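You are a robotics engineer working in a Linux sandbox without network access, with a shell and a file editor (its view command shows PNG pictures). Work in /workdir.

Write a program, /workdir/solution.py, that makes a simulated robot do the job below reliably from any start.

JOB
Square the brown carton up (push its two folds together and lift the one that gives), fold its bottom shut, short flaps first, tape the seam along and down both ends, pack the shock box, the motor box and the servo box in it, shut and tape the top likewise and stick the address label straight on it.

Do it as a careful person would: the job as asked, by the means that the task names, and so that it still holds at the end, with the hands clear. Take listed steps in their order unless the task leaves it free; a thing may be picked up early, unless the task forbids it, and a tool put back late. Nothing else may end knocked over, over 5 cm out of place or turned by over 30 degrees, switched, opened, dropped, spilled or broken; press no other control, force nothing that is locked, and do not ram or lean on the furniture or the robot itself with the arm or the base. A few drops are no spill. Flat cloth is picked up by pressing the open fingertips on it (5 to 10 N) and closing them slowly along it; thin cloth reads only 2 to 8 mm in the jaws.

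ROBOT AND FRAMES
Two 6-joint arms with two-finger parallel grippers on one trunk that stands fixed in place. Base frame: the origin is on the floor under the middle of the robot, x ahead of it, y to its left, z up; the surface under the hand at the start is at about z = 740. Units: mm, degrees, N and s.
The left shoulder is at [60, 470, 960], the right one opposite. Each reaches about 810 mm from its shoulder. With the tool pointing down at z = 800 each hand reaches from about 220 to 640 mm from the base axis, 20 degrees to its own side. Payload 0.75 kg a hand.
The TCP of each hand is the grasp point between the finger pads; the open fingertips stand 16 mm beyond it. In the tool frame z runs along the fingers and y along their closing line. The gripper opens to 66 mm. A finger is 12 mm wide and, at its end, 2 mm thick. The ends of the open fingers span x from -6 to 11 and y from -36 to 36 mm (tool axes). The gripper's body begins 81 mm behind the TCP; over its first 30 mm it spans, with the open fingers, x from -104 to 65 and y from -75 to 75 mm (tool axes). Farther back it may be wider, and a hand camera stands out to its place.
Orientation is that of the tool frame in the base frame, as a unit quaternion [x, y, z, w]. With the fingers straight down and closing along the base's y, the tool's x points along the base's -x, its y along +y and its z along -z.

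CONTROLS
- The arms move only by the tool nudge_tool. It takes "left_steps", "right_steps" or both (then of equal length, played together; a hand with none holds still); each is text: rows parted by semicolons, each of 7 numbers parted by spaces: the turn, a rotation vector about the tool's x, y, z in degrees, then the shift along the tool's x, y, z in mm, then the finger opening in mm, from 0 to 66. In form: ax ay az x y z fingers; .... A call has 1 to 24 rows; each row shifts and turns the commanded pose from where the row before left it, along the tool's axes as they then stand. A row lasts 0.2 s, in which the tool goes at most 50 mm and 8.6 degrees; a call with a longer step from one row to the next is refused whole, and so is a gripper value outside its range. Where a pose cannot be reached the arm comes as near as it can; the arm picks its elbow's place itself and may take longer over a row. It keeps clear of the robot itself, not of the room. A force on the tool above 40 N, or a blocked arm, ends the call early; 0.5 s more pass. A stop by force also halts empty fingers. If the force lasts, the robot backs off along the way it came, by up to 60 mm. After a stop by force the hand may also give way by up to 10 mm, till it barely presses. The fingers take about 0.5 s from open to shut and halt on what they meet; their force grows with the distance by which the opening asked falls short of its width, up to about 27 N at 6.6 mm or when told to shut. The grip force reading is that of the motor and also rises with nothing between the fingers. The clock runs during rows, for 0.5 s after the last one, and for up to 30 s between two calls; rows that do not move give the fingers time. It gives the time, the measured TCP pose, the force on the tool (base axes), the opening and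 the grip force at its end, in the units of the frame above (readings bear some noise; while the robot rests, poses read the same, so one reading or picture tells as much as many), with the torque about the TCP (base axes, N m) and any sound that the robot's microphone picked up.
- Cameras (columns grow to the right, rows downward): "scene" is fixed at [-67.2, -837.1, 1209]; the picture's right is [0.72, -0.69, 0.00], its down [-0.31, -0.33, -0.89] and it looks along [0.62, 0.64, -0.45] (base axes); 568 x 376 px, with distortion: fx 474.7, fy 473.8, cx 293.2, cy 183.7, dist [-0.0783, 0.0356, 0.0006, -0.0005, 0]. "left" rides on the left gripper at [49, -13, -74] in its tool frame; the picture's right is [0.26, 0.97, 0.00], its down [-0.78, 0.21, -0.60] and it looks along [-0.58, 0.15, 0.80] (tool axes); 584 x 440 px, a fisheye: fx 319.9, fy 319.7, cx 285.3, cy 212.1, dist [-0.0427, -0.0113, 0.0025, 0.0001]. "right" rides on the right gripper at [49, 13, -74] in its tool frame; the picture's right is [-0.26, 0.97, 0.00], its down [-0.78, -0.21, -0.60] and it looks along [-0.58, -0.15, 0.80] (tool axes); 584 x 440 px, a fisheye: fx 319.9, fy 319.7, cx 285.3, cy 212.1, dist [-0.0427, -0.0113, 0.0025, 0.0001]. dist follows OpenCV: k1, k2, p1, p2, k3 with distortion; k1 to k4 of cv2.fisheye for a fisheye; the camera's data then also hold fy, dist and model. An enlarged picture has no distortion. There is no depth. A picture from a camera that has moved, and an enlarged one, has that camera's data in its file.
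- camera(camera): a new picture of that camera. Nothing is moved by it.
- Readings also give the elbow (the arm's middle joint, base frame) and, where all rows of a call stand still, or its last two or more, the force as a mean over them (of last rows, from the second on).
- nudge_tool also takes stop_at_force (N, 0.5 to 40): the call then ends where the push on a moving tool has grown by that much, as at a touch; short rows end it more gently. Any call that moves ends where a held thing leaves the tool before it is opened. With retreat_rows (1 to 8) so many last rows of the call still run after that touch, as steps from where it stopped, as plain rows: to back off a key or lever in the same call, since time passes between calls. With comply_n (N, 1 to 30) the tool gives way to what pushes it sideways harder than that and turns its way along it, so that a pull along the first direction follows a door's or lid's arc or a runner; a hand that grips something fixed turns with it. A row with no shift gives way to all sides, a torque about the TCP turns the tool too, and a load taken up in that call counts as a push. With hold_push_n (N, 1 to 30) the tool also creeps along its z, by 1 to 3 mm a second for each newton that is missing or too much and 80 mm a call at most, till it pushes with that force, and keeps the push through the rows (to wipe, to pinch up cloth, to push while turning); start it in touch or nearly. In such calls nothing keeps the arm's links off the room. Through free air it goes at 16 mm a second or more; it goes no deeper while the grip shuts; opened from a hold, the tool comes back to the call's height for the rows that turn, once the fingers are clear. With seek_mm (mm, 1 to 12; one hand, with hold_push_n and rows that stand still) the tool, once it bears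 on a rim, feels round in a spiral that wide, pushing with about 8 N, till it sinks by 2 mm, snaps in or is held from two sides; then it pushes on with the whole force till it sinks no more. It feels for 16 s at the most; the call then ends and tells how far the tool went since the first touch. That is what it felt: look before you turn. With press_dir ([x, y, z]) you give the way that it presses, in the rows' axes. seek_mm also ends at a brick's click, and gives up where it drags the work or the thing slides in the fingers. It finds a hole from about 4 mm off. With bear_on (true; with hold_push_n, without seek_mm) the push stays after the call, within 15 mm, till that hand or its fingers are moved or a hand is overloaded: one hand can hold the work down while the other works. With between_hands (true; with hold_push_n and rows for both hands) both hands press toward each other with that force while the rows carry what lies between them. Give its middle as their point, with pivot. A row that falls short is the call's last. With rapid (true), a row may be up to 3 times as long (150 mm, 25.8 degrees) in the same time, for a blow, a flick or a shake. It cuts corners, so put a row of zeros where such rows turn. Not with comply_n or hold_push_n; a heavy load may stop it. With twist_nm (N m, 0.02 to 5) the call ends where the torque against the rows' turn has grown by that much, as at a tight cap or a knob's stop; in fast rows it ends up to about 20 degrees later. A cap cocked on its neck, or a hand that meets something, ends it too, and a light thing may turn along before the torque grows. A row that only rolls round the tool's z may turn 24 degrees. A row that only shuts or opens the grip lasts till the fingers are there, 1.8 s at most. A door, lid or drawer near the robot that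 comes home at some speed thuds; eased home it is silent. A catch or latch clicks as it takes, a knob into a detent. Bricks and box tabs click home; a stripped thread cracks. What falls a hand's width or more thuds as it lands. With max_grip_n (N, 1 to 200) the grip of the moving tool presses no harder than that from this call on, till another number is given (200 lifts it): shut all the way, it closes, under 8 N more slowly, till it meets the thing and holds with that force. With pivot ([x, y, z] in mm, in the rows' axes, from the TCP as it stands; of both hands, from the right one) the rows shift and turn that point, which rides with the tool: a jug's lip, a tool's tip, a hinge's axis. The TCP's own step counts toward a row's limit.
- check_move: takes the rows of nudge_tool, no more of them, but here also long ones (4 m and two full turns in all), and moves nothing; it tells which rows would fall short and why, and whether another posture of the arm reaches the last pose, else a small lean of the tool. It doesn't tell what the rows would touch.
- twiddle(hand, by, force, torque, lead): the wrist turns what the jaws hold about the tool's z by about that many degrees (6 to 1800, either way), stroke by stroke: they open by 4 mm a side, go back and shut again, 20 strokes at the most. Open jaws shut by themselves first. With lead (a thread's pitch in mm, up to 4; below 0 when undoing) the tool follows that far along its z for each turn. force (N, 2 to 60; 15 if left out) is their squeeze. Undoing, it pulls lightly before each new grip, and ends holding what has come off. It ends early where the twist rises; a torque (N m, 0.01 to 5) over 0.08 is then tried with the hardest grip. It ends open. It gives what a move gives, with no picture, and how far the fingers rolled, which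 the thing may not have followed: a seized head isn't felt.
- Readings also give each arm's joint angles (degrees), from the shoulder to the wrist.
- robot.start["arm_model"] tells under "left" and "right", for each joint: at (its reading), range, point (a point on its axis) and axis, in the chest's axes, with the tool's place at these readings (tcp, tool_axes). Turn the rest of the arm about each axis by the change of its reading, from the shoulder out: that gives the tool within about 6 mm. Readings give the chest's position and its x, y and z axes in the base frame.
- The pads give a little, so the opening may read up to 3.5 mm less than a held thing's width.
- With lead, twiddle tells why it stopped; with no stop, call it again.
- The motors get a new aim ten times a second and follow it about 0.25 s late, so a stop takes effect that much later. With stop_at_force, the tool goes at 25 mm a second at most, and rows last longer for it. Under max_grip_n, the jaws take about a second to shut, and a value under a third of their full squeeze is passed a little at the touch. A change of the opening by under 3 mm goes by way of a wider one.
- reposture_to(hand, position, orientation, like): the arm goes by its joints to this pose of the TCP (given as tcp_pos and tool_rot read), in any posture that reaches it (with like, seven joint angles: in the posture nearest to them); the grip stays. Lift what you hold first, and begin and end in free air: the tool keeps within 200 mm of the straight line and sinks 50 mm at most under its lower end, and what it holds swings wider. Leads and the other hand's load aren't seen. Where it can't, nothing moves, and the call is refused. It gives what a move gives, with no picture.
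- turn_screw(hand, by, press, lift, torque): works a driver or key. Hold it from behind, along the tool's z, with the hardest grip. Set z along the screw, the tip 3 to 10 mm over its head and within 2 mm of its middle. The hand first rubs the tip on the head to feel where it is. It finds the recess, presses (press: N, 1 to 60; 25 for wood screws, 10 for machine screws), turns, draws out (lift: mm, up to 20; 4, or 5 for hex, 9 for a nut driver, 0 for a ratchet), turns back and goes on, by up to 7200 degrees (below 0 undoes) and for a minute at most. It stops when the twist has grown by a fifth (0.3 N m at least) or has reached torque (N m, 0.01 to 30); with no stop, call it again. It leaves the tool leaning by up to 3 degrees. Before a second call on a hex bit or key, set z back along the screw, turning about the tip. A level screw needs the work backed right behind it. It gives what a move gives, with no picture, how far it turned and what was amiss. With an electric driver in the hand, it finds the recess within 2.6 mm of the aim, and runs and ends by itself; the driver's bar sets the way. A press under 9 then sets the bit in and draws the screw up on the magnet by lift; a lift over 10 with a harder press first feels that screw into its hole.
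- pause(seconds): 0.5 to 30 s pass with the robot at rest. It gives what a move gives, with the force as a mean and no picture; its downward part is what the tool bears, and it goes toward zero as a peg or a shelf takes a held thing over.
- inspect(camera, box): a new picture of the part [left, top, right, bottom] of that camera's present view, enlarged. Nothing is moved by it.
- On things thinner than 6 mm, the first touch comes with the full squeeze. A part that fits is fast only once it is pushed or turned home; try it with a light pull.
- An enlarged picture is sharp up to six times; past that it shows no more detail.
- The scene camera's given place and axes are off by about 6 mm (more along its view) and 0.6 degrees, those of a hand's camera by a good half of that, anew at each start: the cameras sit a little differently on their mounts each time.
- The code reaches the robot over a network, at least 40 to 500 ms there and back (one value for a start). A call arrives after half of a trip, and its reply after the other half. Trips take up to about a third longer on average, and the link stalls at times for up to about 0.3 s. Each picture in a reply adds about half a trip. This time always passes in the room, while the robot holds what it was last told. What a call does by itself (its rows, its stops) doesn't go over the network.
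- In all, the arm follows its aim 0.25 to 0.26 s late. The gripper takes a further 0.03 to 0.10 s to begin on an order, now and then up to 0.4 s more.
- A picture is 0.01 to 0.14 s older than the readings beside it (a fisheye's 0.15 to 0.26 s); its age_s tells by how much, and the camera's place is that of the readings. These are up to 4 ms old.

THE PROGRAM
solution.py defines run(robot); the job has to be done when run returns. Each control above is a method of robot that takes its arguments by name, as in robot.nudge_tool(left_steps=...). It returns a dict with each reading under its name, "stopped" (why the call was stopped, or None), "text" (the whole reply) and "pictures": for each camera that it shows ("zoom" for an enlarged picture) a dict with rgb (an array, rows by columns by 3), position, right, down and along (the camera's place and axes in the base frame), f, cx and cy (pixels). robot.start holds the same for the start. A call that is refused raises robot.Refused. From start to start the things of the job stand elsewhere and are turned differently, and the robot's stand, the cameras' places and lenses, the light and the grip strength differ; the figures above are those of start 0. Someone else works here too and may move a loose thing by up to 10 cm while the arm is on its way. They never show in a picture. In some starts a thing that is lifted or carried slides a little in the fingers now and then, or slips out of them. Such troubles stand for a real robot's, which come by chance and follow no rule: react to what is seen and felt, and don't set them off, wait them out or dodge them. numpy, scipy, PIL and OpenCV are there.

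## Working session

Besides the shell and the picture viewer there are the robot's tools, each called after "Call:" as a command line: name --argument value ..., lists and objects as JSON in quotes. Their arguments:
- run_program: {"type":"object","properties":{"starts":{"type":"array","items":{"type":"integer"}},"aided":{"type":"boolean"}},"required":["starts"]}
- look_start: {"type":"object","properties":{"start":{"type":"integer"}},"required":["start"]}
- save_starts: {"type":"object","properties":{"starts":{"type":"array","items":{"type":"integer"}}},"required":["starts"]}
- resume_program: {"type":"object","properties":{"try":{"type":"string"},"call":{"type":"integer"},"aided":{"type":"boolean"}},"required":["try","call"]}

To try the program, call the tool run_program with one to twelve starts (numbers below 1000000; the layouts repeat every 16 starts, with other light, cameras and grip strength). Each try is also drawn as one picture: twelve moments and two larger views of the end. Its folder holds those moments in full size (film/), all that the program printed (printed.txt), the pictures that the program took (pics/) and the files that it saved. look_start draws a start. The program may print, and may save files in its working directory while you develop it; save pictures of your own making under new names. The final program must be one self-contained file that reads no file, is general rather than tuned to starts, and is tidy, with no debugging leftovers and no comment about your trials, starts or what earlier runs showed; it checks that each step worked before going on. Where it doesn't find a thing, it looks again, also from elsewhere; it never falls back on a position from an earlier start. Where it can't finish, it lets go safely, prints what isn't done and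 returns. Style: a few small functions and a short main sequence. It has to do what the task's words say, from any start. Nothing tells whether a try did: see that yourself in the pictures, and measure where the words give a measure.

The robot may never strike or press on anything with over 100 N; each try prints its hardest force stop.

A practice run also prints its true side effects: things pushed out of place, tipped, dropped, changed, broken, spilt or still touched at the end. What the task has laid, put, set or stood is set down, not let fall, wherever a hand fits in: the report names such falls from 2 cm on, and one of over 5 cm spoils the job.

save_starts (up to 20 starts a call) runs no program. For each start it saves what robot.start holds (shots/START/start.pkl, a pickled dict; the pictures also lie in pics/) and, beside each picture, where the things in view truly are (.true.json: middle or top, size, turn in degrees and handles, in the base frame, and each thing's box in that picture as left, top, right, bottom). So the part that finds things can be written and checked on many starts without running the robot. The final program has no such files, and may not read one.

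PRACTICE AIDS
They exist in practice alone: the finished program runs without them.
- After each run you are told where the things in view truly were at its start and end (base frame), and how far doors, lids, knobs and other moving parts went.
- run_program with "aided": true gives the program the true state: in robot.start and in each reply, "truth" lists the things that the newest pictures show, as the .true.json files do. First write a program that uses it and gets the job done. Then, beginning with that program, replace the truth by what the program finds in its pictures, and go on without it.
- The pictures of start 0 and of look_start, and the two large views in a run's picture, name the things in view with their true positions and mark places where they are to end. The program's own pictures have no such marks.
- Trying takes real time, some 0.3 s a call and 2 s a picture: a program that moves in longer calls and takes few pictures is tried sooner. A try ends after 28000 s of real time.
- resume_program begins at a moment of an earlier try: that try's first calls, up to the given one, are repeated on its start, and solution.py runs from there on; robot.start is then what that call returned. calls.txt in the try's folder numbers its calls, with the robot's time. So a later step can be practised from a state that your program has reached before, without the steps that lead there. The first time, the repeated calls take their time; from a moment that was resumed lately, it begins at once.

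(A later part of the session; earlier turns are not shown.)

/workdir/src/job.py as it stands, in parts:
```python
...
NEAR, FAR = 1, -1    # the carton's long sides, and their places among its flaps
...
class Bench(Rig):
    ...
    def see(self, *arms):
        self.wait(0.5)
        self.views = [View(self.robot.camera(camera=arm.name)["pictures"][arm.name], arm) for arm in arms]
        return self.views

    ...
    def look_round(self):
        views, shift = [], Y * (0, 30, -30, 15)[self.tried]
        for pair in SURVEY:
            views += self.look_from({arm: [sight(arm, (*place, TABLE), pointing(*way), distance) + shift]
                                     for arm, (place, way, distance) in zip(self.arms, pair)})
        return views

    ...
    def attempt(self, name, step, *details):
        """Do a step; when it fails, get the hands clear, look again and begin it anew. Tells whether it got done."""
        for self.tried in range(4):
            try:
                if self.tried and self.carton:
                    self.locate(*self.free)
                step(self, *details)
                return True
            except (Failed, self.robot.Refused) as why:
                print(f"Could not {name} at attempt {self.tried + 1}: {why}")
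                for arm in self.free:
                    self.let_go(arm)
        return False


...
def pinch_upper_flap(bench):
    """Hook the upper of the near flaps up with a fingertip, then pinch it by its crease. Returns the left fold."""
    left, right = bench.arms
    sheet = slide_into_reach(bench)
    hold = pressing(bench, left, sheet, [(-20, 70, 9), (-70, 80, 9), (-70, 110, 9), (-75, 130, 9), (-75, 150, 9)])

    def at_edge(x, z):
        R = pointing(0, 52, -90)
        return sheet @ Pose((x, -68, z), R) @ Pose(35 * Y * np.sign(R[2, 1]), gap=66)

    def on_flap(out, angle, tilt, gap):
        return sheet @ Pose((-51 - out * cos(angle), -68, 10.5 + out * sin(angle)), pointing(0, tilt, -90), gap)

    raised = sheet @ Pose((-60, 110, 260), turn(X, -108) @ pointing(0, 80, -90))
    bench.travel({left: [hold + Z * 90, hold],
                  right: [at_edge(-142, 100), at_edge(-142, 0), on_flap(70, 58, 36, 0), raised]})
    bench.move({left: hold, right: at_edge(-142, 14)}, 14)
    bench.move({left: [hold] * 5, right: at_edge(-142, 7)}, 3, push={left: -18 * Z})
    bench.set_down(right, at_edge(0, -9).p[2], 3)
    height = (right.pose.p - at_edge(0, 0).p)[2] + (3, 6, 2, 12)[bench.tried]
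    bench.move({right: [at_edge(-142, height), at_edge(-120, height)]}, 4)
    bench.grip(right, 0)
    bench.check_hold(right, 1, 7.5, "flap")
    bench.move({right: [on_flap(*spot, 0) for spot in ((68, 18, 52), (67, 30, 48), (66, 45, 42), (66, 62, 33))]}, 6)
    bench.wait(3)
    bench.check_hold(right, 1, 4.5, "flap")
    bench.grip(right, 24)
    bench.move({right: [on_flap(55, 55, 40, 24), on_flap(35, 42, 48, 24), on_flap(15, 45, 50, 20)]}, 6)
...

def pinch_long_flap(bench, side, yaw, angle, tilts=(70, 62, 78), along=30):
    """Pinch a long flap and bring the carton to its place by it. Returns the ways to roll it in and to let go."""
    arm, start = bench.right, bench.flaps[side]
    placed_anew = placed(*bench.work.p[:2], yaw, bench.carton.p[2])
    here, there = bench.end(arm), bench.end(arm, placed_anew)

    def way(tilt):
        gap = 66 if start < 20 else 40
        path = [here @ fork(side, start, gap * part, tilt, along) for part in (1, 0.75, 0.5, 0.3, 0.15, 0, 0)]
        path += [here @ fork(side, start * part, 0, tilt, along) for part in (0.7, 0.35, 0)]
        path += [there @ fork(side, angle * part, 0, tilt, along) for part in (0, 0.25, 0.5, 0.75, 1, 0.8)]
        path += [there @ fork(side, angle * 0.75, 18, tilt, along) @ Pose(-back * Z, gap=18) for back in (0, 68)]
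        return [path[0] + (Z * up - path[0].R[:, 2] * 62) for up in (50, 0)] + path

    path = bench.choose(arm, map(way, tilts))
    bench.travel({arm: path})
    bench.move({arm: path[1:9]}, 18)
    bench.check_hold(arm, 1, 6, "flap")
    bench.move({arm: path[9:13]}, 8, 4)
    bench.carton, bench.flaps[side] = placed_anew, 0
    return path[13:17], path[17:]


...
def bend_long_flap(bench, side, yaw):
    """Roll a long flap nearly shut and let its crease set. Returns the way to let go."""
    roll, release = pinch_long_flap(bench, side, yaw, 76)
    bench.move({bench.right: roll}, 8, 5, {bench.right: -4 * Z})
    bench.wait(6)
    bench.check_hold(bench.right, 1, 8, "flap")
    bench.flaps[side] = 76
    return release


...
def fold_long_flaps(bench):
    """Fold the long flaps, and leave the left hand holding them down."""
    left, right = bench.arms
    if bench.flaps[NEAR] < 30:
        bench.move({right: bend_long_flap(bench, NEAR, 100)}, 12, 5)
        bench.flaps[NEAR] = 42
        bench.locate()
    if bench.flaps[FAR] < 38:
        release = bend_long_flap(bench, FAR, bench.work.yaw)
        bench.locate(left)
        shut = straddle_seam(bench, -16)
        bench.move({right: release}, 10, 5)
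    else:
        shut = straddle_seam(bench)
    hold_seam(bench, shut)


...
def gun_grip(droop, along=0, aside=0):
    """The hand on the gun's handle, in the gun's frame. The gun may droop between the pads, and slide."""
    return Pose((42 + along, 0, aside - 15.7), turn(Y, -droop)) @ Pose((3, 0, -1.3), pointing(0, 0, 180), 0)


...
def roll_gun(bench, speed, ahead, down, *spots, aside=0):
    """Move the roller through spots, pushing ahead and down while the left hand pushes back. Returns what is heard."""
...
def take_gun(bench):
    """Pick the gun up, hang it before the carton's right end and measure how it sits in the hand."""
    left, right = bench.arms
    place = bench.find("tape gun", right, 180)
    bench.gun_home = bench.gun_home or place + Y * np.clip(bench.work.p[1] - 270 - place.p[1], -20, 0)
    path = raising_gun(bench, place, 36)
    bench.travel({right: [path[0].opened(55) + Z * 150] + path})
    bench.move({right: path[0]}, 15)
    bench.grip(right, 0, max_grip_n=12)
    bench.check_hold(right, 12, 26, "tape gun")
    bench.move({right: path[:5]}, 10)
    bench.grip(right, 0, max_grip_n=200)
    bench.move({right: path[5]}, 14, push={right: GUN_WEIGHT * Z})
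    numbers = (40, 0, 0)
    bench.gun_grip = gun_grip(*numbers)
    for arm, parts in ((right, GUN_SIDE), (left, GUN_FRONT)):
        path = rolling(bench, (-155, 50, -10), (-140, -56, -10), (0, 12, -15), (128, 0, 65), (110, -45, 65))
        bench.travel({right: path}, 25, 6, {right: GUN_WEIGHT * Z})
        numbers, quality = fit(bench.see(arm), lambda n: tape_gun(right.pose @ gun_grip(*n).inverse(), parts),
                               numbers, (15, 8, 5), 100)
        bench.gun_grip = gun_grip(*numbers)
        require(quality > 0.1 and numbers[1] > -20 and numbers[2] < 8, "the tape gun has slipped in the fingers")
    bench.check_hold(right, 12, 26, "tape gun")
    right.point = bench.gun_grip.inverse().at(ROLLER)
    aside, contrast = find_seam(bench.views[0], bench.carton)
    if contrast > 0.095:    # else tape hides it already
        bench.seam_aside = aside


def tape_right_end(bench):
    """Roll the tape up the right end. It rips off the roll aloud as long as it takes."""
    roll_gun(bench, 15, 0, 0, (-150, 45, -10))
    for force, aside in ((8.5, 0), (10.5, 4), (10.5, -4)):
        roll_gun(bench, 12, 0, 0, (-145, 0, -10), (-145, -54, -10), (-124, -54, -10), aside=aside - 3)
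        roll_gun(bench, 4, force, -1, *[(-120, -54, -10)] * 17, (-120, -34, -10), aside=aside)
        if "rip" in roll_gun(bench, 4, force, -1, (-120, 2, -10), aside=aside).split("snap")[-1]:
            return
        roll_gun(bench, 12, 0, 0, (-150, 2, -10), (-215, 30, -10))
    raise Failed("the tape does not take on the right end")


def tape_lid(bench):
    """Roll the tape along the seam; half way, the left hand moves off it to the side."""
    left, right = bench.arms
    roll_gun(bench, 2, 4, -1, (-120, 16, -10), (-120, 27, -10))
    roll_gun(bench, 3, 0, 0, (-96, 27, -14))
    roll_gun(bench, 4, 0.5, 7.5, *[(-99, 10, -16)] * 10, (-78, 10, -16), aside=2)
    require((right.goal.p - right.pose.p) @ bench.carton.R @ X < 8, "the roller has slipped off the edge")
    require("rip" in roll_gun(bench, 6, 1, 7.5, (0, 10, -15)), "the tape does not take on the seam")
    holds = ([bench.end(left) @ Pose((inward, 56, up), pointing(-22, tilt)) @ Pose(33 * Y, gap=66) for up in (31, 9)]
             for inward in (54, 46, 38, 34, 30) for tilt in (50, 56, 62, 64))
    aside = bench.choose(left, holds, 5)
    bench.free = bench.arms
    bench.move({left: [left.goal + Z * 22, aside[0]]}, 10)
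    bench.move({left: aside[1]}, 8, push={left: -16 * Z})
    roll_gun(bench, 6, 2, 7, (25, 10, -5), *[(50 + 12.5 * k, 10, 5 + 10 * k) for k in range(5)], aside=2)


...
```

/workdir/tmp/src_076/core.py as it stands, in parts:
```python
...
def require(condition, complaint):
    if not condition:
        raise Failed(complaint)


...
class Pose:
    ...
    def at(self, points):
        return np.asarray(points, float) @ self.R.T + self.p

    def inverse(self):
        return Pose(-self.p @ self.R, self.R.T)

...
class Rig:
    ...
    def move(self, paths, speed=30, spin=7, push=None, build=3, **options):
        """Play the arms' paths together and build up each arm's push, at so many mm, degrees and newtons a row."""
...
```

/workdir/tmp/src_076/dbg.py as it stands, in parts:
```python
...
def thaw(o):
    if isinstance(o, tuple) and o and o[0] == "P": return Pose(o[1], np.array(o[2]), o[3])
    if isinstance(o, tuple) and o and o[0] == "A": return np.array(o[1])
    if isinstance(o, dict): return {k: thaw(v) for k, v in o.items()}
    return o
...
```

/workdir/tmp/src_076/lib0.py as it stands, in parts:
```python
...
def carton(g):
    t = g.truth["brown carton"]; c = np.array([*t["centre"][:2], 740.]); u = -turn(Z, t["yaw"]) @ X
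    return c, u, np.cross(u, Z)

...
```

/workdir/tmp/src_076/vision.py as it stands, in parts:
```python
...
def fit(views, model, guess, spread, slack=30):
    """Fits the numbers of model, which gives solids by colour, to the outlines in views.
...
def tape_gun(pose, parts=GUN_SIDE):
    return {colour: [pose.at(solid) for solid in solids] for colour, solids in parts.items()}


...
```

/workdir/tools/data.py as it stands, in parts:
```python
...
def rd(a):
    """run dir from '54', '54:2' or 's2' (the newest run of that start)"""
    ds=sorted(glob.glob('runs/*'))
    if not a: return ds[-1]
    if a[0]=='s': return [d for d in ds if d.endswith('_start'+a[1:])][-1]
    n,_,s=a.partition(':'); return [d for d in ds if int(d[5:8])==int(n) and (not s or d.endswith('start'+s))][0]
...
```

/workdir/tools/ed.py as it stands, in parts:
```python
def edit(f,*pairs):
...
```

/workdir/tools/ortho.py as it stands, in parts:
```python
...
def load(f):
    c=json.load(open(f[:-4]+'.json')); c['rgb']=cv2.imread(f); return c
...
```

View /workdir/tmp/m.jpg

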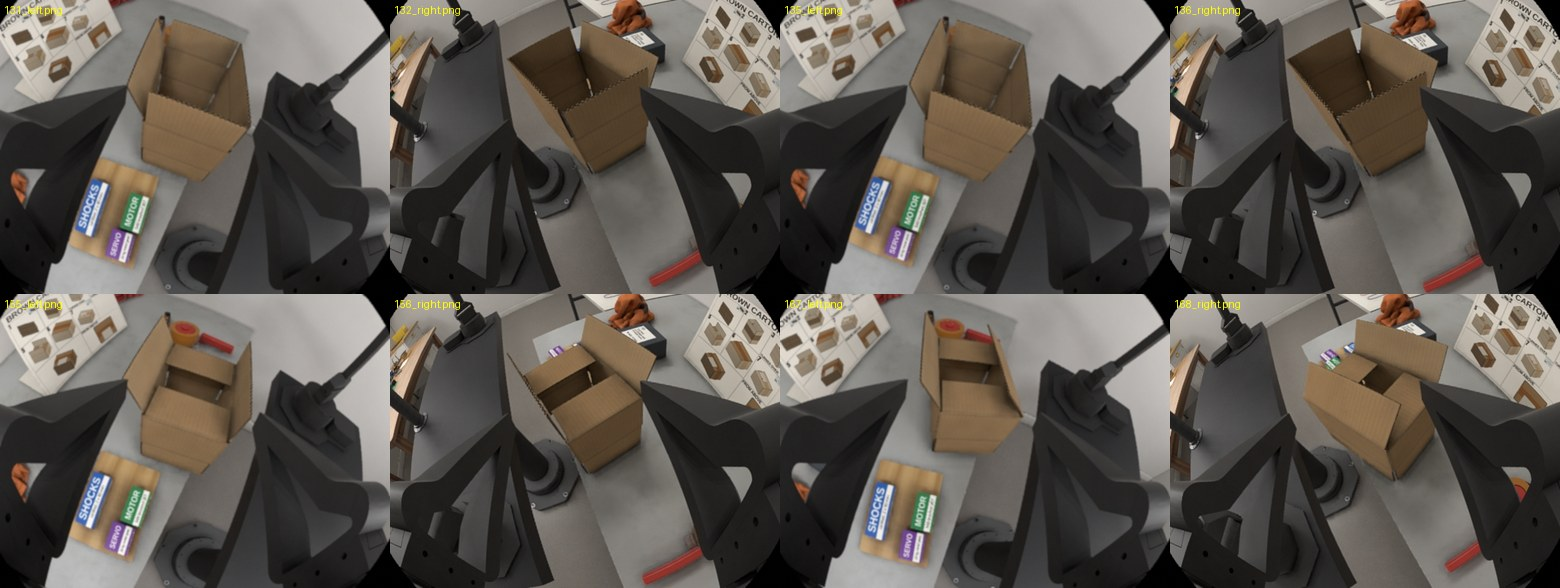

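```bash
cd /workdir && python3 tools/snd.py 71 | grep -E "3201|3203|3209|3214|4812|9612|9615|4803|6403|6412" | cut -c1-420; cat > tmp/q2.py <<'P'
import sys; sys.path.insert(0,'tools')
from data import *
np.set_printoptions(precision=1,suppress=True,linewidth=200)
log,notes=pickle.load(open(rd('73:4812')+'/log.pkl','rb'))
e=[e for e in log if e[5][0].startswith('roll_gun')][5]
print(e[3].keys(), e[4].keys(), e[5]); print({k:(list(thaw(v).keys()) if isinstance(thaw(v),dict) else v) for k,v in e[4].items()}); print(e[3]['extra'])
P
python3 tmp/q2.py; cat tools/tp.py tools/gunmv.py | cut -c1-300; cat src/dbg.py | cut -c1-220 | head -60
```

```text
071_start3201 |||rr|r||rr|rr|rrrr|||rrr|S||   ||||||rSrr|||||S   ||r|Sr|S||r|S||r|S||   |||||||||r|S||   |||rSrrr|r||r|rr|rrrr||r|rrSr|S||   
071_start3209 |||rrr|r||||S   |||rr|r||r|rrr|rrrrr|||rrr|S||   
071_start3214 |||rr||||r|S   |||rr||||r|S   |||r|rS||r|rS|||rS||   
dict_keys(['stopped', 'clock', 'left_tcp_pos', 'left_tool_rot', 'left_force', 'left_torque', 'left_grip_width', 'left_grasp_force', 'left_joint angles', 'left_elbow', 'right_tcp_pos', 'right_tool_rot', 'right_force', 'right_torque', 'right_grip_width', 'right_grasp_force', 'right_joint angles', 'right_elbow', "left joints allow a turn about the tool's z of", "right joints allow a turn about the tool's z of", 'chest position', 'chest axes', 'extra']) dict_keys(['g', 'left', 'right']) ['roll_gun:1024', 'tape_lid:1082', 'tape_seam:1146']
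{'g': ['sounds', 'places', 'tried', 'seam_aside', 'free', 'gun_home', 'gun_grip', 'work', 'carton', 'flaps'], 'left': ['name', 'shoulder', 'signs', 'drag', 'push', 'point', 'offsets', 'mount', 'goal', 'sent', 'tcp', 'pose', 'joints', 'angles', 'force'], 'right': ['name', 'shoulder', 'signs', 'drag', 'push', 'point', 'offsets', 'mount', 'goal', 'sent', 'tcp', 'pose', 'joints', 'angles', 'force']}
[]
"""tp.py run:start ... : rectified top and end walls at each tape check and at the end"""
import sys; sys.path.insert(0,'tools')
from data import *
rows=[]
for r in sys.argv[1:]:
    d=rd(r); notes=pickle.load(open(d+'/log.pkl','rb'))[1]; S=shots(d); ims=[]
    for c,n in {x[0]:x[3][0] for x in notes if x[1]=='fit' and 'check_tape' in ''.join(x[2]) and not any(y[1]=='FAIL' and 'check_tape' in ''.join(y[2]) and 0<x[0]-y[0]<20 for y in notes)}.items():
        for s in S:
            if s[0] in(c-1,c) and s[1] in('left','right'):
                v=view(s); C=placed(*n[:3],thaw(s[5]['g'])['carton'].p[2]); E=C@Pose(R=turn(Z,180*(s[1]=='left')))@Pose(-104*X)
                g=np.stack(np.meshgrid([-5],np.arange(90,-90,-1.),np.arange(6,-94,-1.),indexing='ij'),-1)[0].transpose(1,0,2)
                t=np.stack(np.meshgrid(np.arange(215,-5,-2.),np.arange(90,-90,-1.),[6],indexing='ij'),-1)[:,:,0]
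                im=np.ascontiguousarray(np.uint8(np.clip(v.sample(v.rgb,E.at(np.vstack([t,g])))[...,::-1]*1.3,0,255)))
                for k in range(0,100,20): cv2.line(im,(0,110+k),(8,110+k),(0,255,255))
                cv2.putText(im,f'{r} {c} {s[1][0]}',(2,12),0,.45,(0,255,255)); ims.append(im)
    rows+=ims
rows+=[rows[0]*0]*(-len(rows)%8 if len(rows)>8 else 0)
im=np.vstack([np.hstack(rows[i:i+8]) for i in range(0,len(rows),8)])
cv2.imwrite('tmp/t.jpg',cv2.resize(im,None,fx=1+(len(rows)<5),fy=1+(len(rows)<5)))
"""gunmv.py run: the gun's true place at each find and at the end, against the first"""
import sys,glob; sys.path.insert(0,'tools')
from data import *
for d in sorted(glob.glob(f'runs/{int(sys.argv[1]):03}_*')):
    try: log,notes=pickle.load(open(d+'/log.pkl','rb'))
    except Exception: continue
    out=[]; first=None; last=None
    for e in log:
        for t in e[3].get('truth',[]):
            if t['name']=='tape gun':
                c=np.array(t.get('centre',t.get('top'))); y=t['yaw']
                if first is None: first=(c,y)
                if abs(c[2]-first[0][2])<8 and (last is None or abs(c-last).max()>1): out.append(f"{e[0]}:{np.round(c-first[0])[:2].astype(int)}{wrap(y-first[1],180):.0f}"); last=c
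    print(d[-4:],' '.join(out[1:]))


# ---- development aids (not part of the final program)
import copy, pickle, sys, time, traceback
np.set_printoptions(precision=1, suppress=True, linewidth=200)
def freeze(o):
    if isinstance(o, Pose): return ("P", o.p.tolist(), np.asarray(o.R).tolist(), None if o.gap is None else float(o.gap))
    if isinstance(o, np.ndarray): return ("A", o.tolist())
    if isinstance(o, dict): return {k: freeze(v) for k, v in o.items()}
    if isinstance(o, (np.floating, np.integer)): return float(o)
    return o
def thaw(o):
    if isinstance(o, tuple) and o and o[0] == "P": return Pose(o[1], np.array(o[2]), o[3])
    if isinstance(o, tuple) and o and o[0] == "A": return np.array(o[1])
    if isinstance(o, dict): return {k: thaw(v) for k, v in o.items()}
    return o
def state(g):
    return freeze({"g": {k: len(v) if k == "free" else v for k, v in vars(g).items() if k not in ("robot", "arms", "left", "right", "reply", "views")}, **{a.name: vars(a) for a in g.arms}})
def where(skip=2):
    fr = sys._getframe(skip); out = []
    while fr and fr.f_code.co_name != "main":
        if fr.f_code.co_name not in ("move", "grip", "attempt", "<lambda>", "<genexpr>", "wait", "see", "best", "f", "fit"): out.append(f"{fr.f_code.co_name}:{fr.f_lineno}")
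        fr = fr.f_back
    return out or ["main:0"]
class Spy:
    zoomed = (); cams = {}
    def __init__(s, robot): s.r = robot; s.start = robot.start; s.Refused = robot.Refused; s.n = 0; s.log = []; s.rig = None
    def __getattr__(s, k):
        def f(**kw):
            if k == "reposture_to" and "STATE" in globals() and not s.rig: return
            s.n += 1; g = s.rig; w = where()
            if "DRY" in globals(): s.r.where, s.r.rig = w, g
            r = getattr(s.r, k)(**kw)
            keep = {a: b for a, b in r.items() if a not in ("pictures", "text", "arm_model") and (a != "truth" or r.get("pictures"))}
            keep["extra"] = [l for l in r["text"].split("\n") if "stopped" in l or "reach" in l or "heard" in l]
            s.log.append((s.n, k, {a: "steps" in a or b for a, b in kw.items()}, keep, g and state(g), w))
            if g and k == "nudge_tool" and "DRY" not in globals() and (r["stopped"] or not w[0].startswith("travel") and any(x.split(":")[0] in s.zoomed for x in w[:1])):
                cam = s.cams.get(w[0].split(":")[0])
                if cam: s.camera(camera=cam)
                else: zoom(g)
            return r
        return f
def zoom(g, P=None, half=190):
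    if P is None: P = g.carton.p if g.carton else np.array([450, -260, 800])
    c = SCENE[0] = SCENE[0] or g.robot.start.get("pictures", {}).get("scene") or g.robot.camera(camera="scene")["pictures"]["scene"]
    q = np.array([c["right"], c["down"], c["along"]]) @ (P - np.array(c["position"]))
    u, v, k = c["cx"] + c["f"] * q[0] / q[2], c["cy"] + c["f"] * q[1] / q[2], c["f"] * half / q[2]; H, W = c["rgb"].shape[:2]
    g.robot.inspect(camera="scene", box=[int(b) for b in [max(0, u - 1.4 * k), max(0, v - k), min(W, u + 1.4 * k), min(H, v + k)]])
SCENE = [None]; NOTES = []; SPY = []
def noting(fn, name):
    def f(*a, **k):
        out = fn(*a, **k); NOTES.append((SPY[0].n, name, where(), copy.deepcopy(out))); return out
    return f
def run(robot):
    global fit, calibrate
    if "DRY" not in globals(): fit, calibrate = noting(fit, "fit"), noting(calibrate, "cal")
    spy = Spy(robot); SPY[:] = [spy]; g = Bench(spy); spy.rig = g
    if "STATE" in globals():
        spy.n += STATE[0]; st = thaw(STATE[1]); vars(g).update(st["g"])
        for a in g.arms: vars(a).update(st[a.name])Traceback (most recent call last):
  File "/workdir/tools/snd.py", line 10, in <module>
    if e[5][0].startswith(('roll:','roll_gun:')): s+=('' if e[5][1]==last else '|')+h; last=e[5][1]
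                                                            ~~~~^^^
IndexError: list index out of range
```

```bash
cd /workdir && cat > tmp/q2.py <<'P'
import sys,glob; sys.path.insert(0,'tools')
from data import *
np.set_printoptions(precision=0,suppress=True,linewidth=200)
for d in sorted(glob.glob('runs/07[3477]_*')):
  try: log,notes=pickle.load(open(d+'/log.pkl','rb'))
  except Exception: continue
  s='';k=0
  for e in log:
    if e[1]!='nudge_tool' or len(e[5])<2 or not e[5][0].startswith('roll_gun'): continue
    h=''.join(x.partition('heard:')[2] for x in e[3]['extra']).replace('rip','r').replace('snap','S').replace(', ','').strip()
    w=e[5][1].split(':')[0]
    if w=='tape_right_end':
        if k: print(s); s='';k=0
        g=thaw(e[4]['g']); gg=g['gun_grip']
        if not s:
            n=[x for x in notes if x[1]=='fit' and x[0]<e[0]][-1][3][0]
            s=f"{d[5:8]}:{d[-4:]} H{g['carton'].p[2]-740:.0f} y{g['carton'].yaw:.0f} {n} "
        s+=h+'|'
    elif w=='tape_lid' and k<4:
        k+=1; a=thaw(e[4]['right']); C=thaw(e[4]['g'])['carton']
        p=C.inverse().at(a['pose'].at(a['point'])); G=C.inverse()@a['pose']@gg.inverse()
        s+=f" {p}{h}" 
        if k==4: s+=f" ax{np.degrees(G.R[:,2])[::2]} F{a['force']@C.R}"
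  if s: print(s)
P
python3 tmp/q2.py | sed 's/\. */ /g; s/  */ /g'; diff <(grep -A12 "^def tape_lid" runs/073_start4812/solution.py) <(grep -A12 "^def tape_lid" src/job.py); grep -n "^ROLLER\|^GUN" -A1 src/core.py src/vision.py src/job.py
```

```text
073:4802 H171 y121 [50 15 -2 ] ||r|rr| [-96 1 9 ] [-93 -1 37 ] [-89 1 35 ]rr [-71 -0 23 ]rrr ax[ 1 -0 ] F[-3 -2 7 ]
073:4802 H171 y120 [52 12 2 ] ||r|rr| [-100 1 10 ] [-94 -2 40 ] [-91 2 36 ]rr [-75 4 22 ]rrr ax[1 0 ] F[-5 -4 5 ]
073:4802 H171 y118 [51 14 2 ] ||r|rr| [-100 2 10 ] [-94 -1 39 ] [-91 2 37 ]rr [-74 3 21 ]rrr ax[1 0 ] F[-3 -2 5 ]
073:4802 H171 y116 [50 12 -0 ] |||rr| [-101 2 9 ]r [-96 0 40 ] [-90 2 36 ]rr [-75 4 21 ]rrr ax[1 0 ] F[-3 -4 4 ]
073:4802 H101 y118 [51 10 0 ] ||rSr|rr| [-98 2 6 ]r [-95 0 33 ] [-92 -0 33 ]rr [-75 1 18 ]rr ax[1 0 ] F[-4 -3 4 ]
073:4803 H171 y116 [48 12 -6 ] |||r|rS|||r|rS|||r|S||||r|rS|||r|rS|||r|S||||rr| [-101 1 9 ] [-95 -3 37 ] [-91 -0 35 ]rr [-75 -2 23 ]rr ax[ 1 -0 ] F[-4 -3 6 ]
073:4803 H101 y116 [50 12 -3 ] ||rSr|rr| [-101 -1 7 ]r [-90 -3 34 ] [-90 -3 34 ]r [-73 -2 19 ]rrr ax[1 0 ] F[-4 -4 4 ]
073:4804 H171 y121 [35 10 -4 ] ||r|rr| [-97 3 9 ] [-92 3 37 ] [-90 4 35 ]rr [-72 2 23 ]rr ax[ 1 -0 ] F[-4 -3 7 ]
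073:4804 H171 y120 [39 9 -4 ] ||r|rr| [-96 5 8 ]r [-92 1 39 ] [-89 3 35 ]rr [-73 2 23 ]rr ax[ 1 -0 ] F[-4 -3 5 ]
073:4805 H171 y116 [43 11 -3 ] |||rr| [-92 -2 11 ] [-93 -4 39 ] [-88 -1 35 ]rrr [-72 1 21 ]rr ax[1 1 ] F[-4 -3 3 ]
073:4806 H171 y121 [35 10 -1 ] ||r|rr| [-99 2 7 ] [-91 -0 37 ] [-90 1 34 ]rr [-73 1 23 ]rr ax[ 1 -0 ] F[-3 -4 5 ]
073:4806 H101 y121 [35 10 -2 ] ||rSr|rr| [-97 -0 6 ] [-90 -3 33 ] [-88 -3 32 ]rrr [-73 -1 20 ]rr ax[1 0 ] F[-4 -5 3 ]
073:4807 H171 y119 [38 14 3 ] ||r|rr| [-97 0 8 ] [-90 -0 38 ] [-88 2 36 ]rr [-71 2 24 ]rr ax[ 1 -0 ] F[-4 -4 5 ]
073:4807 H101 y118 [41 12 -1 ] ||rSr|rr| [-100 -0 4 ] [-93 -1 33 ] [-89 -2 31 ]rr [-76 -0 19 ]rrr ax[1 0 ] F[-5 -3 5 ]
073:4808 H171 y121 [49 12 -6 ] ||r|rr| [-101 2 7 ]r [-93 -0 35 ] [-91 2 33 ]rr [-74 0 22 ]rr ax[ 1 -0 ] F[-3 -4 5 ]
073:4808 H101 y120 [52 11 -1 ] ||rSr|rr| [-101 -0 3 ]r [-93 -2 31 ] [-93 -4 32 ]r [-75 -3 18 ]rrr ax[ 1 -0 ] F[-4 -5 4 ]
073:4812 H171 y116 [46 1 -9 ] ||r|rrr| [-100 -2 13 ] [-93 -2 39 ] [-93 -0 37 ]r [-78 5 17 ] ax[0 1 ] F[-2 -4 2 ]
073:4812 H171 y116 [36 9 -5 ] ||r|rr| [-98 1 9 ] [-92 -1 40 ] [-90 2 36 ]rr [-74 3 23 ]rrr ax[1 0 ] F[-4 -4 4 ]
073:4814 H171 y120 [37 14 3 ] |||rr| [-98 2 9 ] [-92 2 40 ] [-89 4 36 ]rr [-71 2 27 ]rr ax[ 1 -0 ] F[-4 -3 6 ]
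073:4814 H171 y129 [49 14 -2 ] |||r|rS|||r|S|||r|S||||r|rS|||r|S|||r|S||||r|rS|||r|S|||r|S|
074:6400 H171 y118 [50 15 -0 ] ||r|rr| [-105 -1 8 ] [-96 -3 37 ] [-93 -1 35 ]rr [-77 -3 22 ]rrr ax[ 2 -1 ] F[-5 -2 7 ]
074:6400 H101 y117 [46 11 2 ] ||rSr|rr| [-101 3 7 ]r [-94 2 35 ] [-93 1 34 ]r [-76 3 16 ]rrr ax[1 0 ] F[-4 -3 4 ]
074:6401 H171 y120 [51 11 -2 ] ||r|rr| [-102 2 11 ] [-97 -1 40 ] [-94 3 36 ]rrr [-78 6 20 ]rr ax[0 0 ] F[-3 -3 4 ]
074:6401 H101 y118 [51 11 -1 ] ||rSr|rr| [-99 1 7 ]r [-95 -0 34 ] [-94 1 34 ]r [-78 3 16 ]rrr ax[1 1 ] F[-3 -4 4 ]
074:6403 H171 y115 [37 10 -5 ] |||r| [-94 0 10 ]r [-92 -2 37 ] [-91 0 35 ]rr [-75 1 21 ]rr ax[ 1 -0 ] F[-4 -3 6 ]
074:6404 H171 y121 [37 10 -5 ] ||r|rr| [-99 3 8 ]r [-90 2 37 ] [-88 3 35 ]rr [-74 4 22 ]rr ax[ 1 -0 ] F[-5 -2 7 ]
074:6404 H101 y120 [36 11 -3 ] ||rSr|rr| [-98 1 7 ]r [-90 -0 34 ] [-89 -1 34 ]r [-76 0 18 ]rrr ax[ 1 -1 ] F[-4 -5 5 ]
074:6405 H171 y117 [49 13 -6 ] |||rr| [-97 3 11 ] [-94 1 38 ] [-91 4 35 ]rrr [-74 5 20 ]rr ax[1 0 ] F[-3 -3 6 ]
074:6405 H101 y116 [49 11 -3 ] ||rSr|rr| [-99 2 8 ]r [-92 0 35 ] [-91 1 35 ]r [-74 4 17 ]rrr ax[1 0 ] F[-3 -3 3 ]
074:6409 H171 y122 [36 8 -2 ] ||r|rr| [-98 2 8 ]r [-89 2 37 ] [-87 3 35 ]rr [-71 4 22 ]rr ax[ 1 -0 ] F[-3 -3 5 ]
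074:6409 H101 y121 [37 11 -2 ] ||rSr|rr| [-96 2 7 ]r [-87 -1 35 ] [-85 1 34 ]r [-72 3 18 ]rrr ax[1 0 ] F[-4 -4 3 ]
074:6411 H171 y117 [49 5 -6 ] ||r|rr| [-98 0 12 ]r [-96 -1 37 ] [-93 2 36 ]r [-78 5 17 ]rrr ax[1 0 ] F[-3 -4 4 ]
074:6411 H101 y115 [51 10 -3 ] ||rSr|rr| [-102 1 6 ]r [-94 -1 35 ] [-93 -0 33 ]r [-77 2 17 ]rrr ax[ 1 -0 ] F[-4 -4 4 ]
074:6412 H171 y117 [49 11 -2 ] ||r|rr| [-105 5 9 ]r [-94 1 39 ] [-91 2 37 ]rr [-75 4 22 ]rr ax[ 1 -0 ] F[-4 -4 6 ]
074:6412 H101 y116 [50 7 -0 ] ||rSrSr|rr| [-105 0 9 ]r [-91 -0 36 ] [-91 -1 35 ]r [-75 3 15 ]rrr ax[0 1 ] F[-3 -4 2 ]
074:6415 H171 y116 [ 47 7 -10 ] ||r|rr| [-95 -9 10 ] [-93 -10 38 ] [-91 -6 34 ]rr [-77 -6 18 ]rrr ax[1 0 ] F[-4 -3 6 ]
074:6415 H101 y116 [42 14 -9 ] ||rSr|rr| [-98 -3 5 ]r [-90 -4 32 ] [-89 -2 31 ]rr [-72 -1 16 ]rr ax[ 1 -0 ] F[-4 -4 6 ]
077:8006 H171 y121 [48 10 -4 ] ||r|rr| [-100 5 6 ] [-94 3 35 ] [-92 4 33 ]rr [-75 5 19 ]rrr ax[ 1 -0 ] F[-4 -3 7 ]
077:8006 H101 y120 [48 12 -5 ] ||rrrSr|rr| [-98 -0 2 ] [-93 -2 30 ] [-91 -2 30 ]rrr [-76 -2 15 ]rr ax[ 1 -0 ] F[-4 -3 5 ]
077:9607 H171 y119 [49 13 -4 ] ||r|rr| [-99 1 7 ] [-95 -1 36 ] [-92 1 34 ]rr [-75 1 22 ]rr ax[ 1 -0 ] F[-3 -2 7 ]
077:9607 H101 y117 [46 13 -9 ] ||rrSr||S||r||S||r||S|||rrSr|rr| [-99 2 3 ] [-95 1 31 ] [-93 0 32 ]rrr [-77 2 16 ]rr ax[1 0 ] F[-4 -3 6 ]
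077:9612 H171 y116 [49 -1 -1 ] ||r|rr| [-95 -4 11 ]r [-95 -5 37 ] [-95 -3 35 ]r [-79 2 17 ]rrr ax[0 1 ] F[-4 -3 4 ]
077:9612 H101 y115 [49 14 -1 ] ||rSr|rr| [-96 -1 7 ] [-96 -3 33 ] [-92 -2 32 ]rrr [-77 0 16 ]rr ax[1 0 ] F[-4 -4 3 ]
077:9615 H171 y116 [48 9 -9 ] |||rr| [-91 -0 11 ] [-94 -2 38 ] [-91 1 36 ]rr [-75 3 19 ]rrr ax[1 0 ] F[-5 -4 5 ]
6c6
<     roll_gun(bench, 4, 0.5, 6, *[(-99, 10, -16)] * 7, (-78, 10, -16), aside=2)
---
>     roll_gun(bench, 4, 0.5, 7.5, *[(-99, 10, -16)] * 10, (-78, 10, -16), aside=2)
8,10c8,11
<     require("rip" in roll_gun(bench, 6, 1, 6, (0, 10, -15)), "the tape does not take on the seam")
<     aside = bench.choose(left, ([bench.end(left) @ Pose((26, 58, up), pointing(skew, tilt)) @ Pose(33 * Y, gap=66) for up in (31, 9)]
<                                 for skew in (-22, -12) for tilt in (50, 58, 65)))
---
>     require("rip" in roll_gun(bench, 6, 1, 7.5, (0, 10, -15)), "the tape does not take on the seam")
>     holds = ([bench.end(left) @ Pose((inward, 56, up), pointing(-22, tilt)) @ Pose(33 * Y, gap=66) for up in (31, 9)]
>              for inward in (54, 46, 38, 34, 30) for tilt in (50, 56, 62, 64))
>     aside = bench.choose(left, holds, 5)
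13d13
<     bench.move({left: aside[1]}, 8, push={left: -16 * Z})
src/vision.py:211:ROLLER = np.array([234.5, -32.5, 0])
src/vision.py-212-HANDLE = block((-64, 64), (-9, 9), (-14, 14))
src/vision.py:213:GUN_SIDE = {"red": [HANDLE, drum(123, 26.7, 36.2, (25.5,))]}
src/vision.py:214:GUN_FRONT = {"red": [HANDLE], "amber": [drum(123, 26.7, 50.5, (-24, 24)), block((150, 235), (-10,), (-24, 24)),
src/vision.py-215-                                        drum(*ROLLER[:2], 12, (-24, 24))]}
--
src/job.py:3:GUN_WEIGHT = 4
src/job.py-4-NEAR, FAR = 1, -1    # the carton's long sides, and their places among its flaps
```

```bash
cd /workdir && cat > tmp/q3.py <<'P'
import sys,glob; sys.path.insert(0,'tools')
from data import *
np.set_printoptions(precision=0,suppress=True,linewidth=200)
for d in sorted(glob.glob('runs/07[3477]_*')):
  try: log,notes=pickle.load(open(d+'/log.pkl','rb'))
  except Exception: continue
  f=[x for x in notes if x[1]=='fit' and x[2][0].startswith('take_gun')]
  print(d[5:8],d[-4:],' | '.join(f"{a[3][0]}{a[3][1]:.2f} > {b[3][0]}{b[3][1]:.2f}" for a,b in list(zip(f[::2],f[1::2]))[:3]))
log,notes=pickle.load(open(rd('73:4812')+'/log.pkl','rb'))
for e in log:
    if e[1]=='nudge_tool' and len(e[5])>1 and e[5][1].startswith('tape_lid') and e[5][0].startswith('roll_gun'):
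        a=thaw(e[4]['right']); C=thaw(e[4]['g'])['carton'].inverse()
        print(e[0],*[C.at(a[k].at(a['point'])) for k in('pose','goal','tcp','sent')],a['force']@C.R.T,a['joints'],e[3]['extra'])
P
python3 tmp/q3.py | sed 's/\.\([] ]\)/\1/g; s/  */ /g' | cut -c1-200; grep -n "def row" -A22 src/core.py
```

```text
073 4802 [52 8 -5]0.45 > [50 15 -2]0.64 | [54 6 -1]0.47 > [52 12 2]0.62 | [54 8 -1]0.43 > [51 14 2]0.59
073 4803 [49 6 -7]0.45 > [48 12 -6]0.51 | [51 6 -5]0.45 > [50 12 -3]0.50 | [51 6 -6]0.50 > [49 12 -4]0.48
073 4804 [30 6 19]0.63 > [36 2 -2]0.45 | [35 10 -4]0.64 > [40 2 -3]0.39 | [39 9 -4]0.65 > [ 53 -58 29]0.58
073 4805 [45 6 -4]0.57 > [43 11 -3]0.69
073 4806 [37 6 -3]0.53 > [35 10 -1]0.59 | [37 5 -2]0.54 > [35 10 -2]0.57
073 4807 [41 10 -2]0.47 > [38 14 3]0.65 | [40 4 11]0.47 > [43 6 -4]0.53
073 4808 [51 8 -7]0.49 > [49 12 -6]0.56 | [53 7 -2]0.47 > [52 11 -1]0.55
073 4812 [ 47 5 -10]0.39 > [46 1 -9]0.42 | [39 6 -5]0.45 > [36 9 -5]0.45
073 4814 [39 7 1]0.42 > [37 14 3]0.63 | [50 6 -3]0.46 > [49 14 -2]0.56 | [38 6 -1]0.47 > [35 14 2]0.56
074 6400 [52 7 -2]0.67 > [50 15 -0]0.61 | [47 5 1]0.68 > [46 11 2]0.64
074 6401 [51 4 -0]0.52 > [51 11 -2]0.59 | [52 4 1]0.54 > [51 11 -1]0.57
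074 6403 [38 6 -7]0.44 > [37 10 -5]0.59
074 6404 [37 2 -3]0.45 > [37 10 -5]0.60 | [36 3 -1]0.48 > [36 11 -3]0.62
074 6405 [51 6 -6]0.55 > [49 13 -6]0.62 | [50 3 -2]0.51 > [49 11 -3]0.60
074 6409 [37 2 -2]0.46 > [36 8 -2]0.60 | [39 5 -1]0.51 > [37 11 -2]0.57
074 6411 [51 5 -6]0.71 > [49 5 -6]0.52 | [52 5 -3]0.61 > [51 10 -3]0.54
074 6412 [51 8 -3]0.58 > [49 11 -2]0.54 | [52 7 -1]0.52 > [50 7 -0]0.53
074 6415 [ 48 5 -10]0.50 > [ 47 7 -10]0.59 | [43 8 -8]0.56 > [42 14 -9]0.65
077 8006 [50 6 -6]0.58 > [48 10 -4]0.55 | [50 9 -6]0.58 > [48 12 -5]0.55
077 9607 [50 7 -4]0.68 > [49 13 -4]0.60 | [ 46 7 -10]0.59 > [46 13 -9]0.58 | [51 5 -3]0.67 > [50 11 -2]0.57
077 9612 [51 3 -3]0.67 > [49 -1 -1]0.60 | [51 11 -4]0.61 > [49 14 -1]0.61
077 9615 [49 6 -8]0.59 > [48 9 -9]0.60
146 [-100 -2 13] [-120 -3 35] [-105 25 18] [-100 16 59] [-7 -1 -4] [ -9 -11 98 34 62 -38] []
147 [-93 -2 39] [-96 -1 35] [-99 24 44] [-97 21 53] [ 1 -0 -8] [ -9 -11 100 37 63 -38] []
148 [-93 -0 37] [-78 1 18] [-99 26 41] [-84 28 26] [-3 -5 -1] [ -8 -12 105 39 60 -39] ['heard: rip']
149 [-78 5 17] [ 0 -1 18] [-84 32 21] [-8 24 25] [-2 -4 2] [ 8 -19 110 30 52 -23] []
187 [-98 1 9] [-120 -1 35] [-100 28 12] [-97 19 58] [-8 -1 -8] [-11 -16 110 46 52 -50] []
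188 [-92 -1 40] [-96 1 35] [-95 26 42] [-93 24 51] [-0 -0 -7] [-11 -17 111 49 52 -49] []
189 [-90 2 36] [-78 3 18] [-93 29 38] [-81 31 23] [-4 -4 -1] [ -9 -17 116 52 50 -51] ['heard: rip, rip']
190 [-74 3 23] [-0 1 18] [-77 30 25] [-4 27 23] [-4 -4 4] [ 8 -24 121 39 38 -32] ['heard: rip, rip, rip']
193 [ 9 1 22] [56 2 17] [ 2 26 23] [54 14 29] [-1 -3 2] [ 55 -21 115 -42 46 43] ['heard: rip, rip']
194 [66 0 22] [93 2 17] [50 13 29] [102 9 31] [-3 1 4] [ 81 5 98 -65 76 51] ['heard: rip, rip']
195 [94 1 20] [100 2 18] [87 9 34] [110 9 30] [-5 2 4] [ 83 10 94 -67 80 50] []
94:    def rows_to(self, other, speed, spin):
95-        return max(np.linalg.norm(other.p - self.p) / speed, np.linalg.norm(rotvec(self.R.T @ other.R)) / spin)
96-
97-    @property
98-    def yaw(self):
99-        return heading(self.R[:, 0])
100-
101-
102-def placed(x, y, yaw, z=TABLE):
103-    return Pose((x, y, z), turn(Z, yaw))
104-
105-
106-# ---------------------------------------------------------------- arms
107-
108-class Arm:
109-    """One arm's kinematics, and the commands that make up for its soft joints."""
110-
111-    UPPER, FORE, HAND = np.array([59.55, 0, 300]), 300.0, np.array([3, 0, 216.0])
112-    TIP = np.array([3, 0, 16.0])
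113-    FLANGE = np.column_stack([-Z, Y, X])
114-    LIMITS = np.array([[-175, -104, 30, -165, -105, -175], [175, 70, 178, 165, 126, 175]])
115-    STIFFNESS = np.array([1.1, 6.0, 4.0, 1.2, 1.1, 0.2])    # N m per degree
116-
--
211:    def row(self, pose, push):
212-        """One row of nudge_tool."""
213-        to = self.command(pose, push) @ Pose(-self.TIP)
214-        to = self.sent.toward(to, 1 / max(1, self.sent.rows_to(to, 49.5, 8.5)))
215-        step, self.sent = self.sent.inverse() @ to, to
216-        return " ".join(f"{v:.4f}" for v in (*rotvec(step.R), *step.p, pose.gap))
217-
218-    def read(self, reply):
219-        self.tcp = Pose(reply[self.name + "_tcp_pos"], Rotation.from_quat(reply[self.name + "_tool_rot"]).as_matrix())
220-        self.angles = np.delete(reply[self.name + "_joint angles"], 2)
221-        self.pose = self.correction(self.angles) @ self.tcp @ Pose(self.TIP, gap=reply[self.name + "_grip_width"])
222-        self.force = np.array(reply[self.name + "_force"])
223-        self.joints = self.follow(self.goal or self.pose, self.angles + self.offsets)
224-
225-    def rest(self, gap):
226-        """Take the measured pose as the commanded one, as the robot does after a stop."""
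227-        self.goal, self.sent = self.pose.opened(gap), self.tcp
228-        self.joints, self.push = self.follow(self.pose, self.angles + self.offsets), np.zeros(3)
229-
230-
231-class Rig:
232-    """Moves the two arms along paths of fingertip poses."""
233-
```

```bash
cd /workdir && cp -r src tmp/src_078 && python3 - <<'P'
import sys; sys.path.insert(0,'tools')
from ed import edit
edit('src/job.py',
"Y * (0, 30, -30, 15)[self.tried]","Y * (0, 30, -30, 15, -15, 45)[self.tried]",
"(3, 6, 2, 12)[bench.tried]","(3, 6, 2, 12, 4, 8)[bench.tried]",
"for self.tried in range(4):","for self.tried in range(6):",
"def pinch_long_flap(bench, side, yaw, angle, tilts=(70, 62, 78), along=30):","def pinch_long_flap(bench, side, yaw, angle, tilts, along):",
"pinch_long_flap(bench, side, yaw, 76)\n","pinch_long_flap(bench, side, yaw, 76, (70, 62, 78, 86)[:3 + bench.tried], 30)\n",
"""    if bench.flaps[NEAR] < 30:
        bench.move({right: bend_long_flap""",
"""    far_flap_out_of_reach = bench.tried > 1 and bench.flaps[FAR] < 38 and bench.carton.yaw > 108
    if bench.flaps[NEAR] < 30 or far_flap_out_of_reach:
        bench.move({right: bend_long_flap""",
"""        numbers, quality = fit(bench.see(arm), lambda n: tape_gun(right.pose @ gun_grip(*n).inverse(), parts),
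                               numbers, (15, 8, 5), 100)
        bench.gun_grip = gun_grip(*numbers)
        require(quality > 0.1 and numbers[1] > -20 and numbers[2] < 8, "the tape gun has slipped in the fingers")
""",
"""        least_along = numbers[1] + 5    # seen from the front, the gun may seem longer than it is
        numbers, quality = fit(bench.see(arm), lambda n: tape_gun(right.pose @ gun_grip(*n).inverse(), parts),
                               numbers, (15, 8, 5), 100)
        bench.gun_grip = gun_grip(*numbers)
        require(quality > 0.1 and numbers[1] > -20 and numbers[2] < 8, "the tape gun has slipped in the fingers")
    bench.gun_grip = gun_grip(numbers[0], max(numbers[1], min(least_along, 12)), numbers[2])
""",
"""    left, right = bench.arms
    roll_gun(bench, 2, 4, -1,""",
"""    left, right = bench.arms
    firmer = 2 * (bench.tried % 3)
    roll_gun(bench, 2, 4, -1,""",
"roll_gun(bench, 4, 0.5, 7.5, ","roll_gun(bench, 4, 0.5, 7.5 + firmer, ",
"roll_gun(bench, 6, 1, 7.5, ","roll_gun(bench, 6, 1, 7.5 + firmer, ",
"roll_gun(bench, 6, 2, 7, (25","roll_gun(bench, 6, 2, 7 + firmer / 2, (25",
)
P
grep -n "pinch_long_flap(" src/job.py; sed -i 's/for tilt,along in (.*):/for tilt,along in ((78,30),(86,30),(90,30)):/' tmp/q.py; bash tools/final.sh; python3 tmp/q.py; grep -n "range(4)" src/dbg.py; timeout 200 sh -c 'python3 tools/mk.py : && GAM=53 python3 tools/dry.py 3 15 | cut -c1-200'; bash tools/final.sh
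```

```text
365:def pinch_long_flap(bench, side, yaw, angle, tilts, along):
389:    return pinch_long_flap(bench, NEAR, yaw, angle, (20, 28, 12), 160)
400:    roll, release = pinch_long_flap(bench, side, yaw, 76, (70, 62, 78, 86)[:3 + bench.tried], 30)
unused def run
undefined top name
undefined top a
undefined top b
undefined top c
[] 1474 120
380 -307 114 78 -2.4 [593, 586, 549, 511, 432, 474] [-10.  60.  40.  69. 126.  98.] [ 531. -387.  972.]
380 -307 114 86 0.5 [576, 573, 537, 511, 459, 502] [-12.  58.  49.  73. 124.  94.] [ 528. -390.  964.]
380 -307 114 90 1.5 [567, 565, 531, 511, 471, 516] [-12.  58.  53.  75. 123.  92.] [ 526. -391.  960.]
375 -278 100 78 12.3 [524, 517, 488, 511, 432, 474] [-14.  42.  74.  66. 111.  85.] [ 502. -392.  972.]
375 -278 100 86 8.3 [504, 500, 475, 511, 459, 502] [-16.  43.  80.  71. 111.  81.] [ 498. -394.  964.]
375 -278 100 90 4.7 [495, 492, 468, 511, 471, 516] [-16.  44.  83.  74. 111.  79.] [ 497. -395.  960.]
378 -290 107 78 5.5 [560, 553, 520, 511, 432, 474] [-12.  50.  59.  66. 118.  90.] [ 518. -388.  972.]
378 -290 107 86 7.3 [542, 538, 508, 511, 459, 502] [-13.  50.  66.  71. 117.  86.] [ 515. -390.  964.]
378 -290 107 90 4.7 [532, 530, 501, 511, 471, 516] [-14.  50.  69.  74. 117.  85.] [ 513. -391.  960.]
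375 -225 100 78 14 [514, 506, 484, 510, 427, 462] [ -9.  40.  78.  69. 106.  85.] [ 502. -339.  972.]
375 -225 100 86 13.4 [493, 489, 469, 510, 455, 492] [-10.  41.  84.  74. 105.  80.] [ 498. -341.  964.]
375 -225 100 90 9.8 [483, 480, 462, 510, 468, 507] [-10.  42.  86.  77. 106.  78.] [ 497. -342.  960.]
3:W-278,1143s,451  15:W-278,1132s,445  
pack:1376 841 | R/rail/carton=3:-5 15:-5; R/cam/carton=3:-3 15:-3;
pack:1378 841 | R/rail/carton=3:-5 15:-5; R/cam/carton=3:-3 15:-3;
pack:1379 841 | R/rail/carton=3:-5 15:-5; R/cam/carton=3:-3 15:-3;
pressing:796 pinch_upper_flap:844 0 | L/merit=15:0;
pinch_upper:856 square_up:878 None | L/finger/motor=15:1; L/LIMIT=[ 69 69 42 -39 30 53]@15;
pinch_upper:857 square_up:878 None | L/LIMIT=[ 69 69 46 -38 31 53]@15; L/finger/motor=15:1;
pinch_upper:870 square_up:878 None | L/LIMIT=[ 69 69 45 -38 31 53]@15; L/finger/motor=15:1;
lay_label:1399 stick_label:1432 0 | L/merit=15:1;
lay_label:1402 stick_label:1432 841 | L/LIMIT=[ 56 68 51 71 -37 33]@15;
unused def run
undefined top name
undefined top a
undefined top b
undefined top c
[] 1474 120
```

```bash
cd /workdir && cat tools/ends.py | cut -c1-200; timeout 100 python3 tools/ends.py 078
```

```text
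"""ends.py run: montages of the carton after the bottom's taping, after packing and at the end"""
import glob, sys, json
import numpy as np, cv2
from PIL import Image, ImageDraw
run=sys.argv[1]
def crop(f,label,P):
    j=json.load(open(f[:-3]+'json')); im=Image.open(f).convert('RGB'); a=np.array(im).astype(float)
    m=cv2.morphologyEx(((a[...,0]>a[...,2]*1.2)&(a[...,0]>40)).astype(np.uint8),cv2.MORPH_CLOSE,np.ones((9,9)))
    q=np.array([j['right'],j['down'],j['along']])@(P-np.array(j['position'])); th=np.arctan2(np.hypot(*q[:2]),q[2]); x,y=np.array([j['cx'],j['cy']])+j['f']*th*q[:2]/np.hypot(*q[:2])
    Y,X=np.mgrid[:440,:584]
    for _ in range(4):
        w=m*(np.hypot(X-x,Y-y)<85); x,y=(w*X).sum()/w.sum(),(w*Y).sum()/w.sum()
    t=im.crop((int(x-95),int(y-95),int(x+95),int(y+95))).resize((250,250),Image.LANCZOS); ImageDraw.Draw(t).text((4,4),label,fill='yellow'); return t
def save(tiles,name,cols):
    w,h=tiles[0].size; M=Image.new('RGB',(w*cols,h*-(-len(tiles)//cols)))
    for i,t in enumerate(tiles): M.paste(t,((i%cols)*w,(i//cols)*h))
    M.save(f'tmp/{name}_{run}.png')
bottom,inside,end=[],[],[]
for d in sorted(glob.glob(f'runs/{run}_start*')):
    s=d.split('start')[1]; fs=sorted(glob.glob(d+'/pics/*.png'),key=lambda f:int(f.split('/')[-1].split('_')[0]))[3:]
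    n=[int(f.split('/')[-1].split('_')[0]) for f in fs]; k=''.join('L' if 'left' in f else 'R' for f in fs)
    i=next((i for i in range(22,len(fs)-1) if k[i-3:i+2]=='RRLLR' and n[i+1]==n[i]+1 and n[i]-n[i-1]>25),None)
    if i: bottom+=[crop(f,s+' '+f.split('/')[-1],np.array([372,-240,870])) for f in fs[i:i+2]]
    end+=[crop(f,s+' '+f.split('/')[-1],np.array([372,-240,820])) for f in fs[-2:]]
    c=[f for f,m in zip(fs,n) if m>250 and 'right' in f and 1040<(p:=json.load(open(f[:-3]+'json'))['position'])[2]<1110 and -330<p[1]<-160]
    if c: t=Image.open(c[-1]).resize((320,240),Image.LANCZOS); ImageDraw.Draw(t).text((4,4),s,fill='yellow'); inside.append(t)
save(bottom,'bottom',6); save(end,'end',6); save(inside,'inside',4)
/workdir/tools/ends.py:12: RuntimeWarning: invalid value encountered in divide
  w=m*(np.hypot(X-x,Y-y)<85); x,y=(w*X).sum()/w.sum(),(w*Y).sum()/w.sum()
Traceback (most recent call last):
  File "/workdir/tools/ends.py", line 24, in <module>
    end+=[crop(f,s+' '+f.split('/')[-1],np.array([372,-240,820])) for f in fs[-2:]]
          ~~~~^^^^^^^^^^^^^^^^^^^^^^^^^^^^^^^^^^^^^^^^^^^^^^^^^^^
  File "/workdir/tools/ends.py", line 13, in crop
    t=im.crop((int(x-95),int(y-95),int(x+95),int(y+95))).resize((250,250),Image.LANCZOS); ImageDraw.Draw(t).text((4,4),label,fill='yellow'); return t
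               ~~~^^^^^^
ValueError: cannot convert float NaN to integer
```

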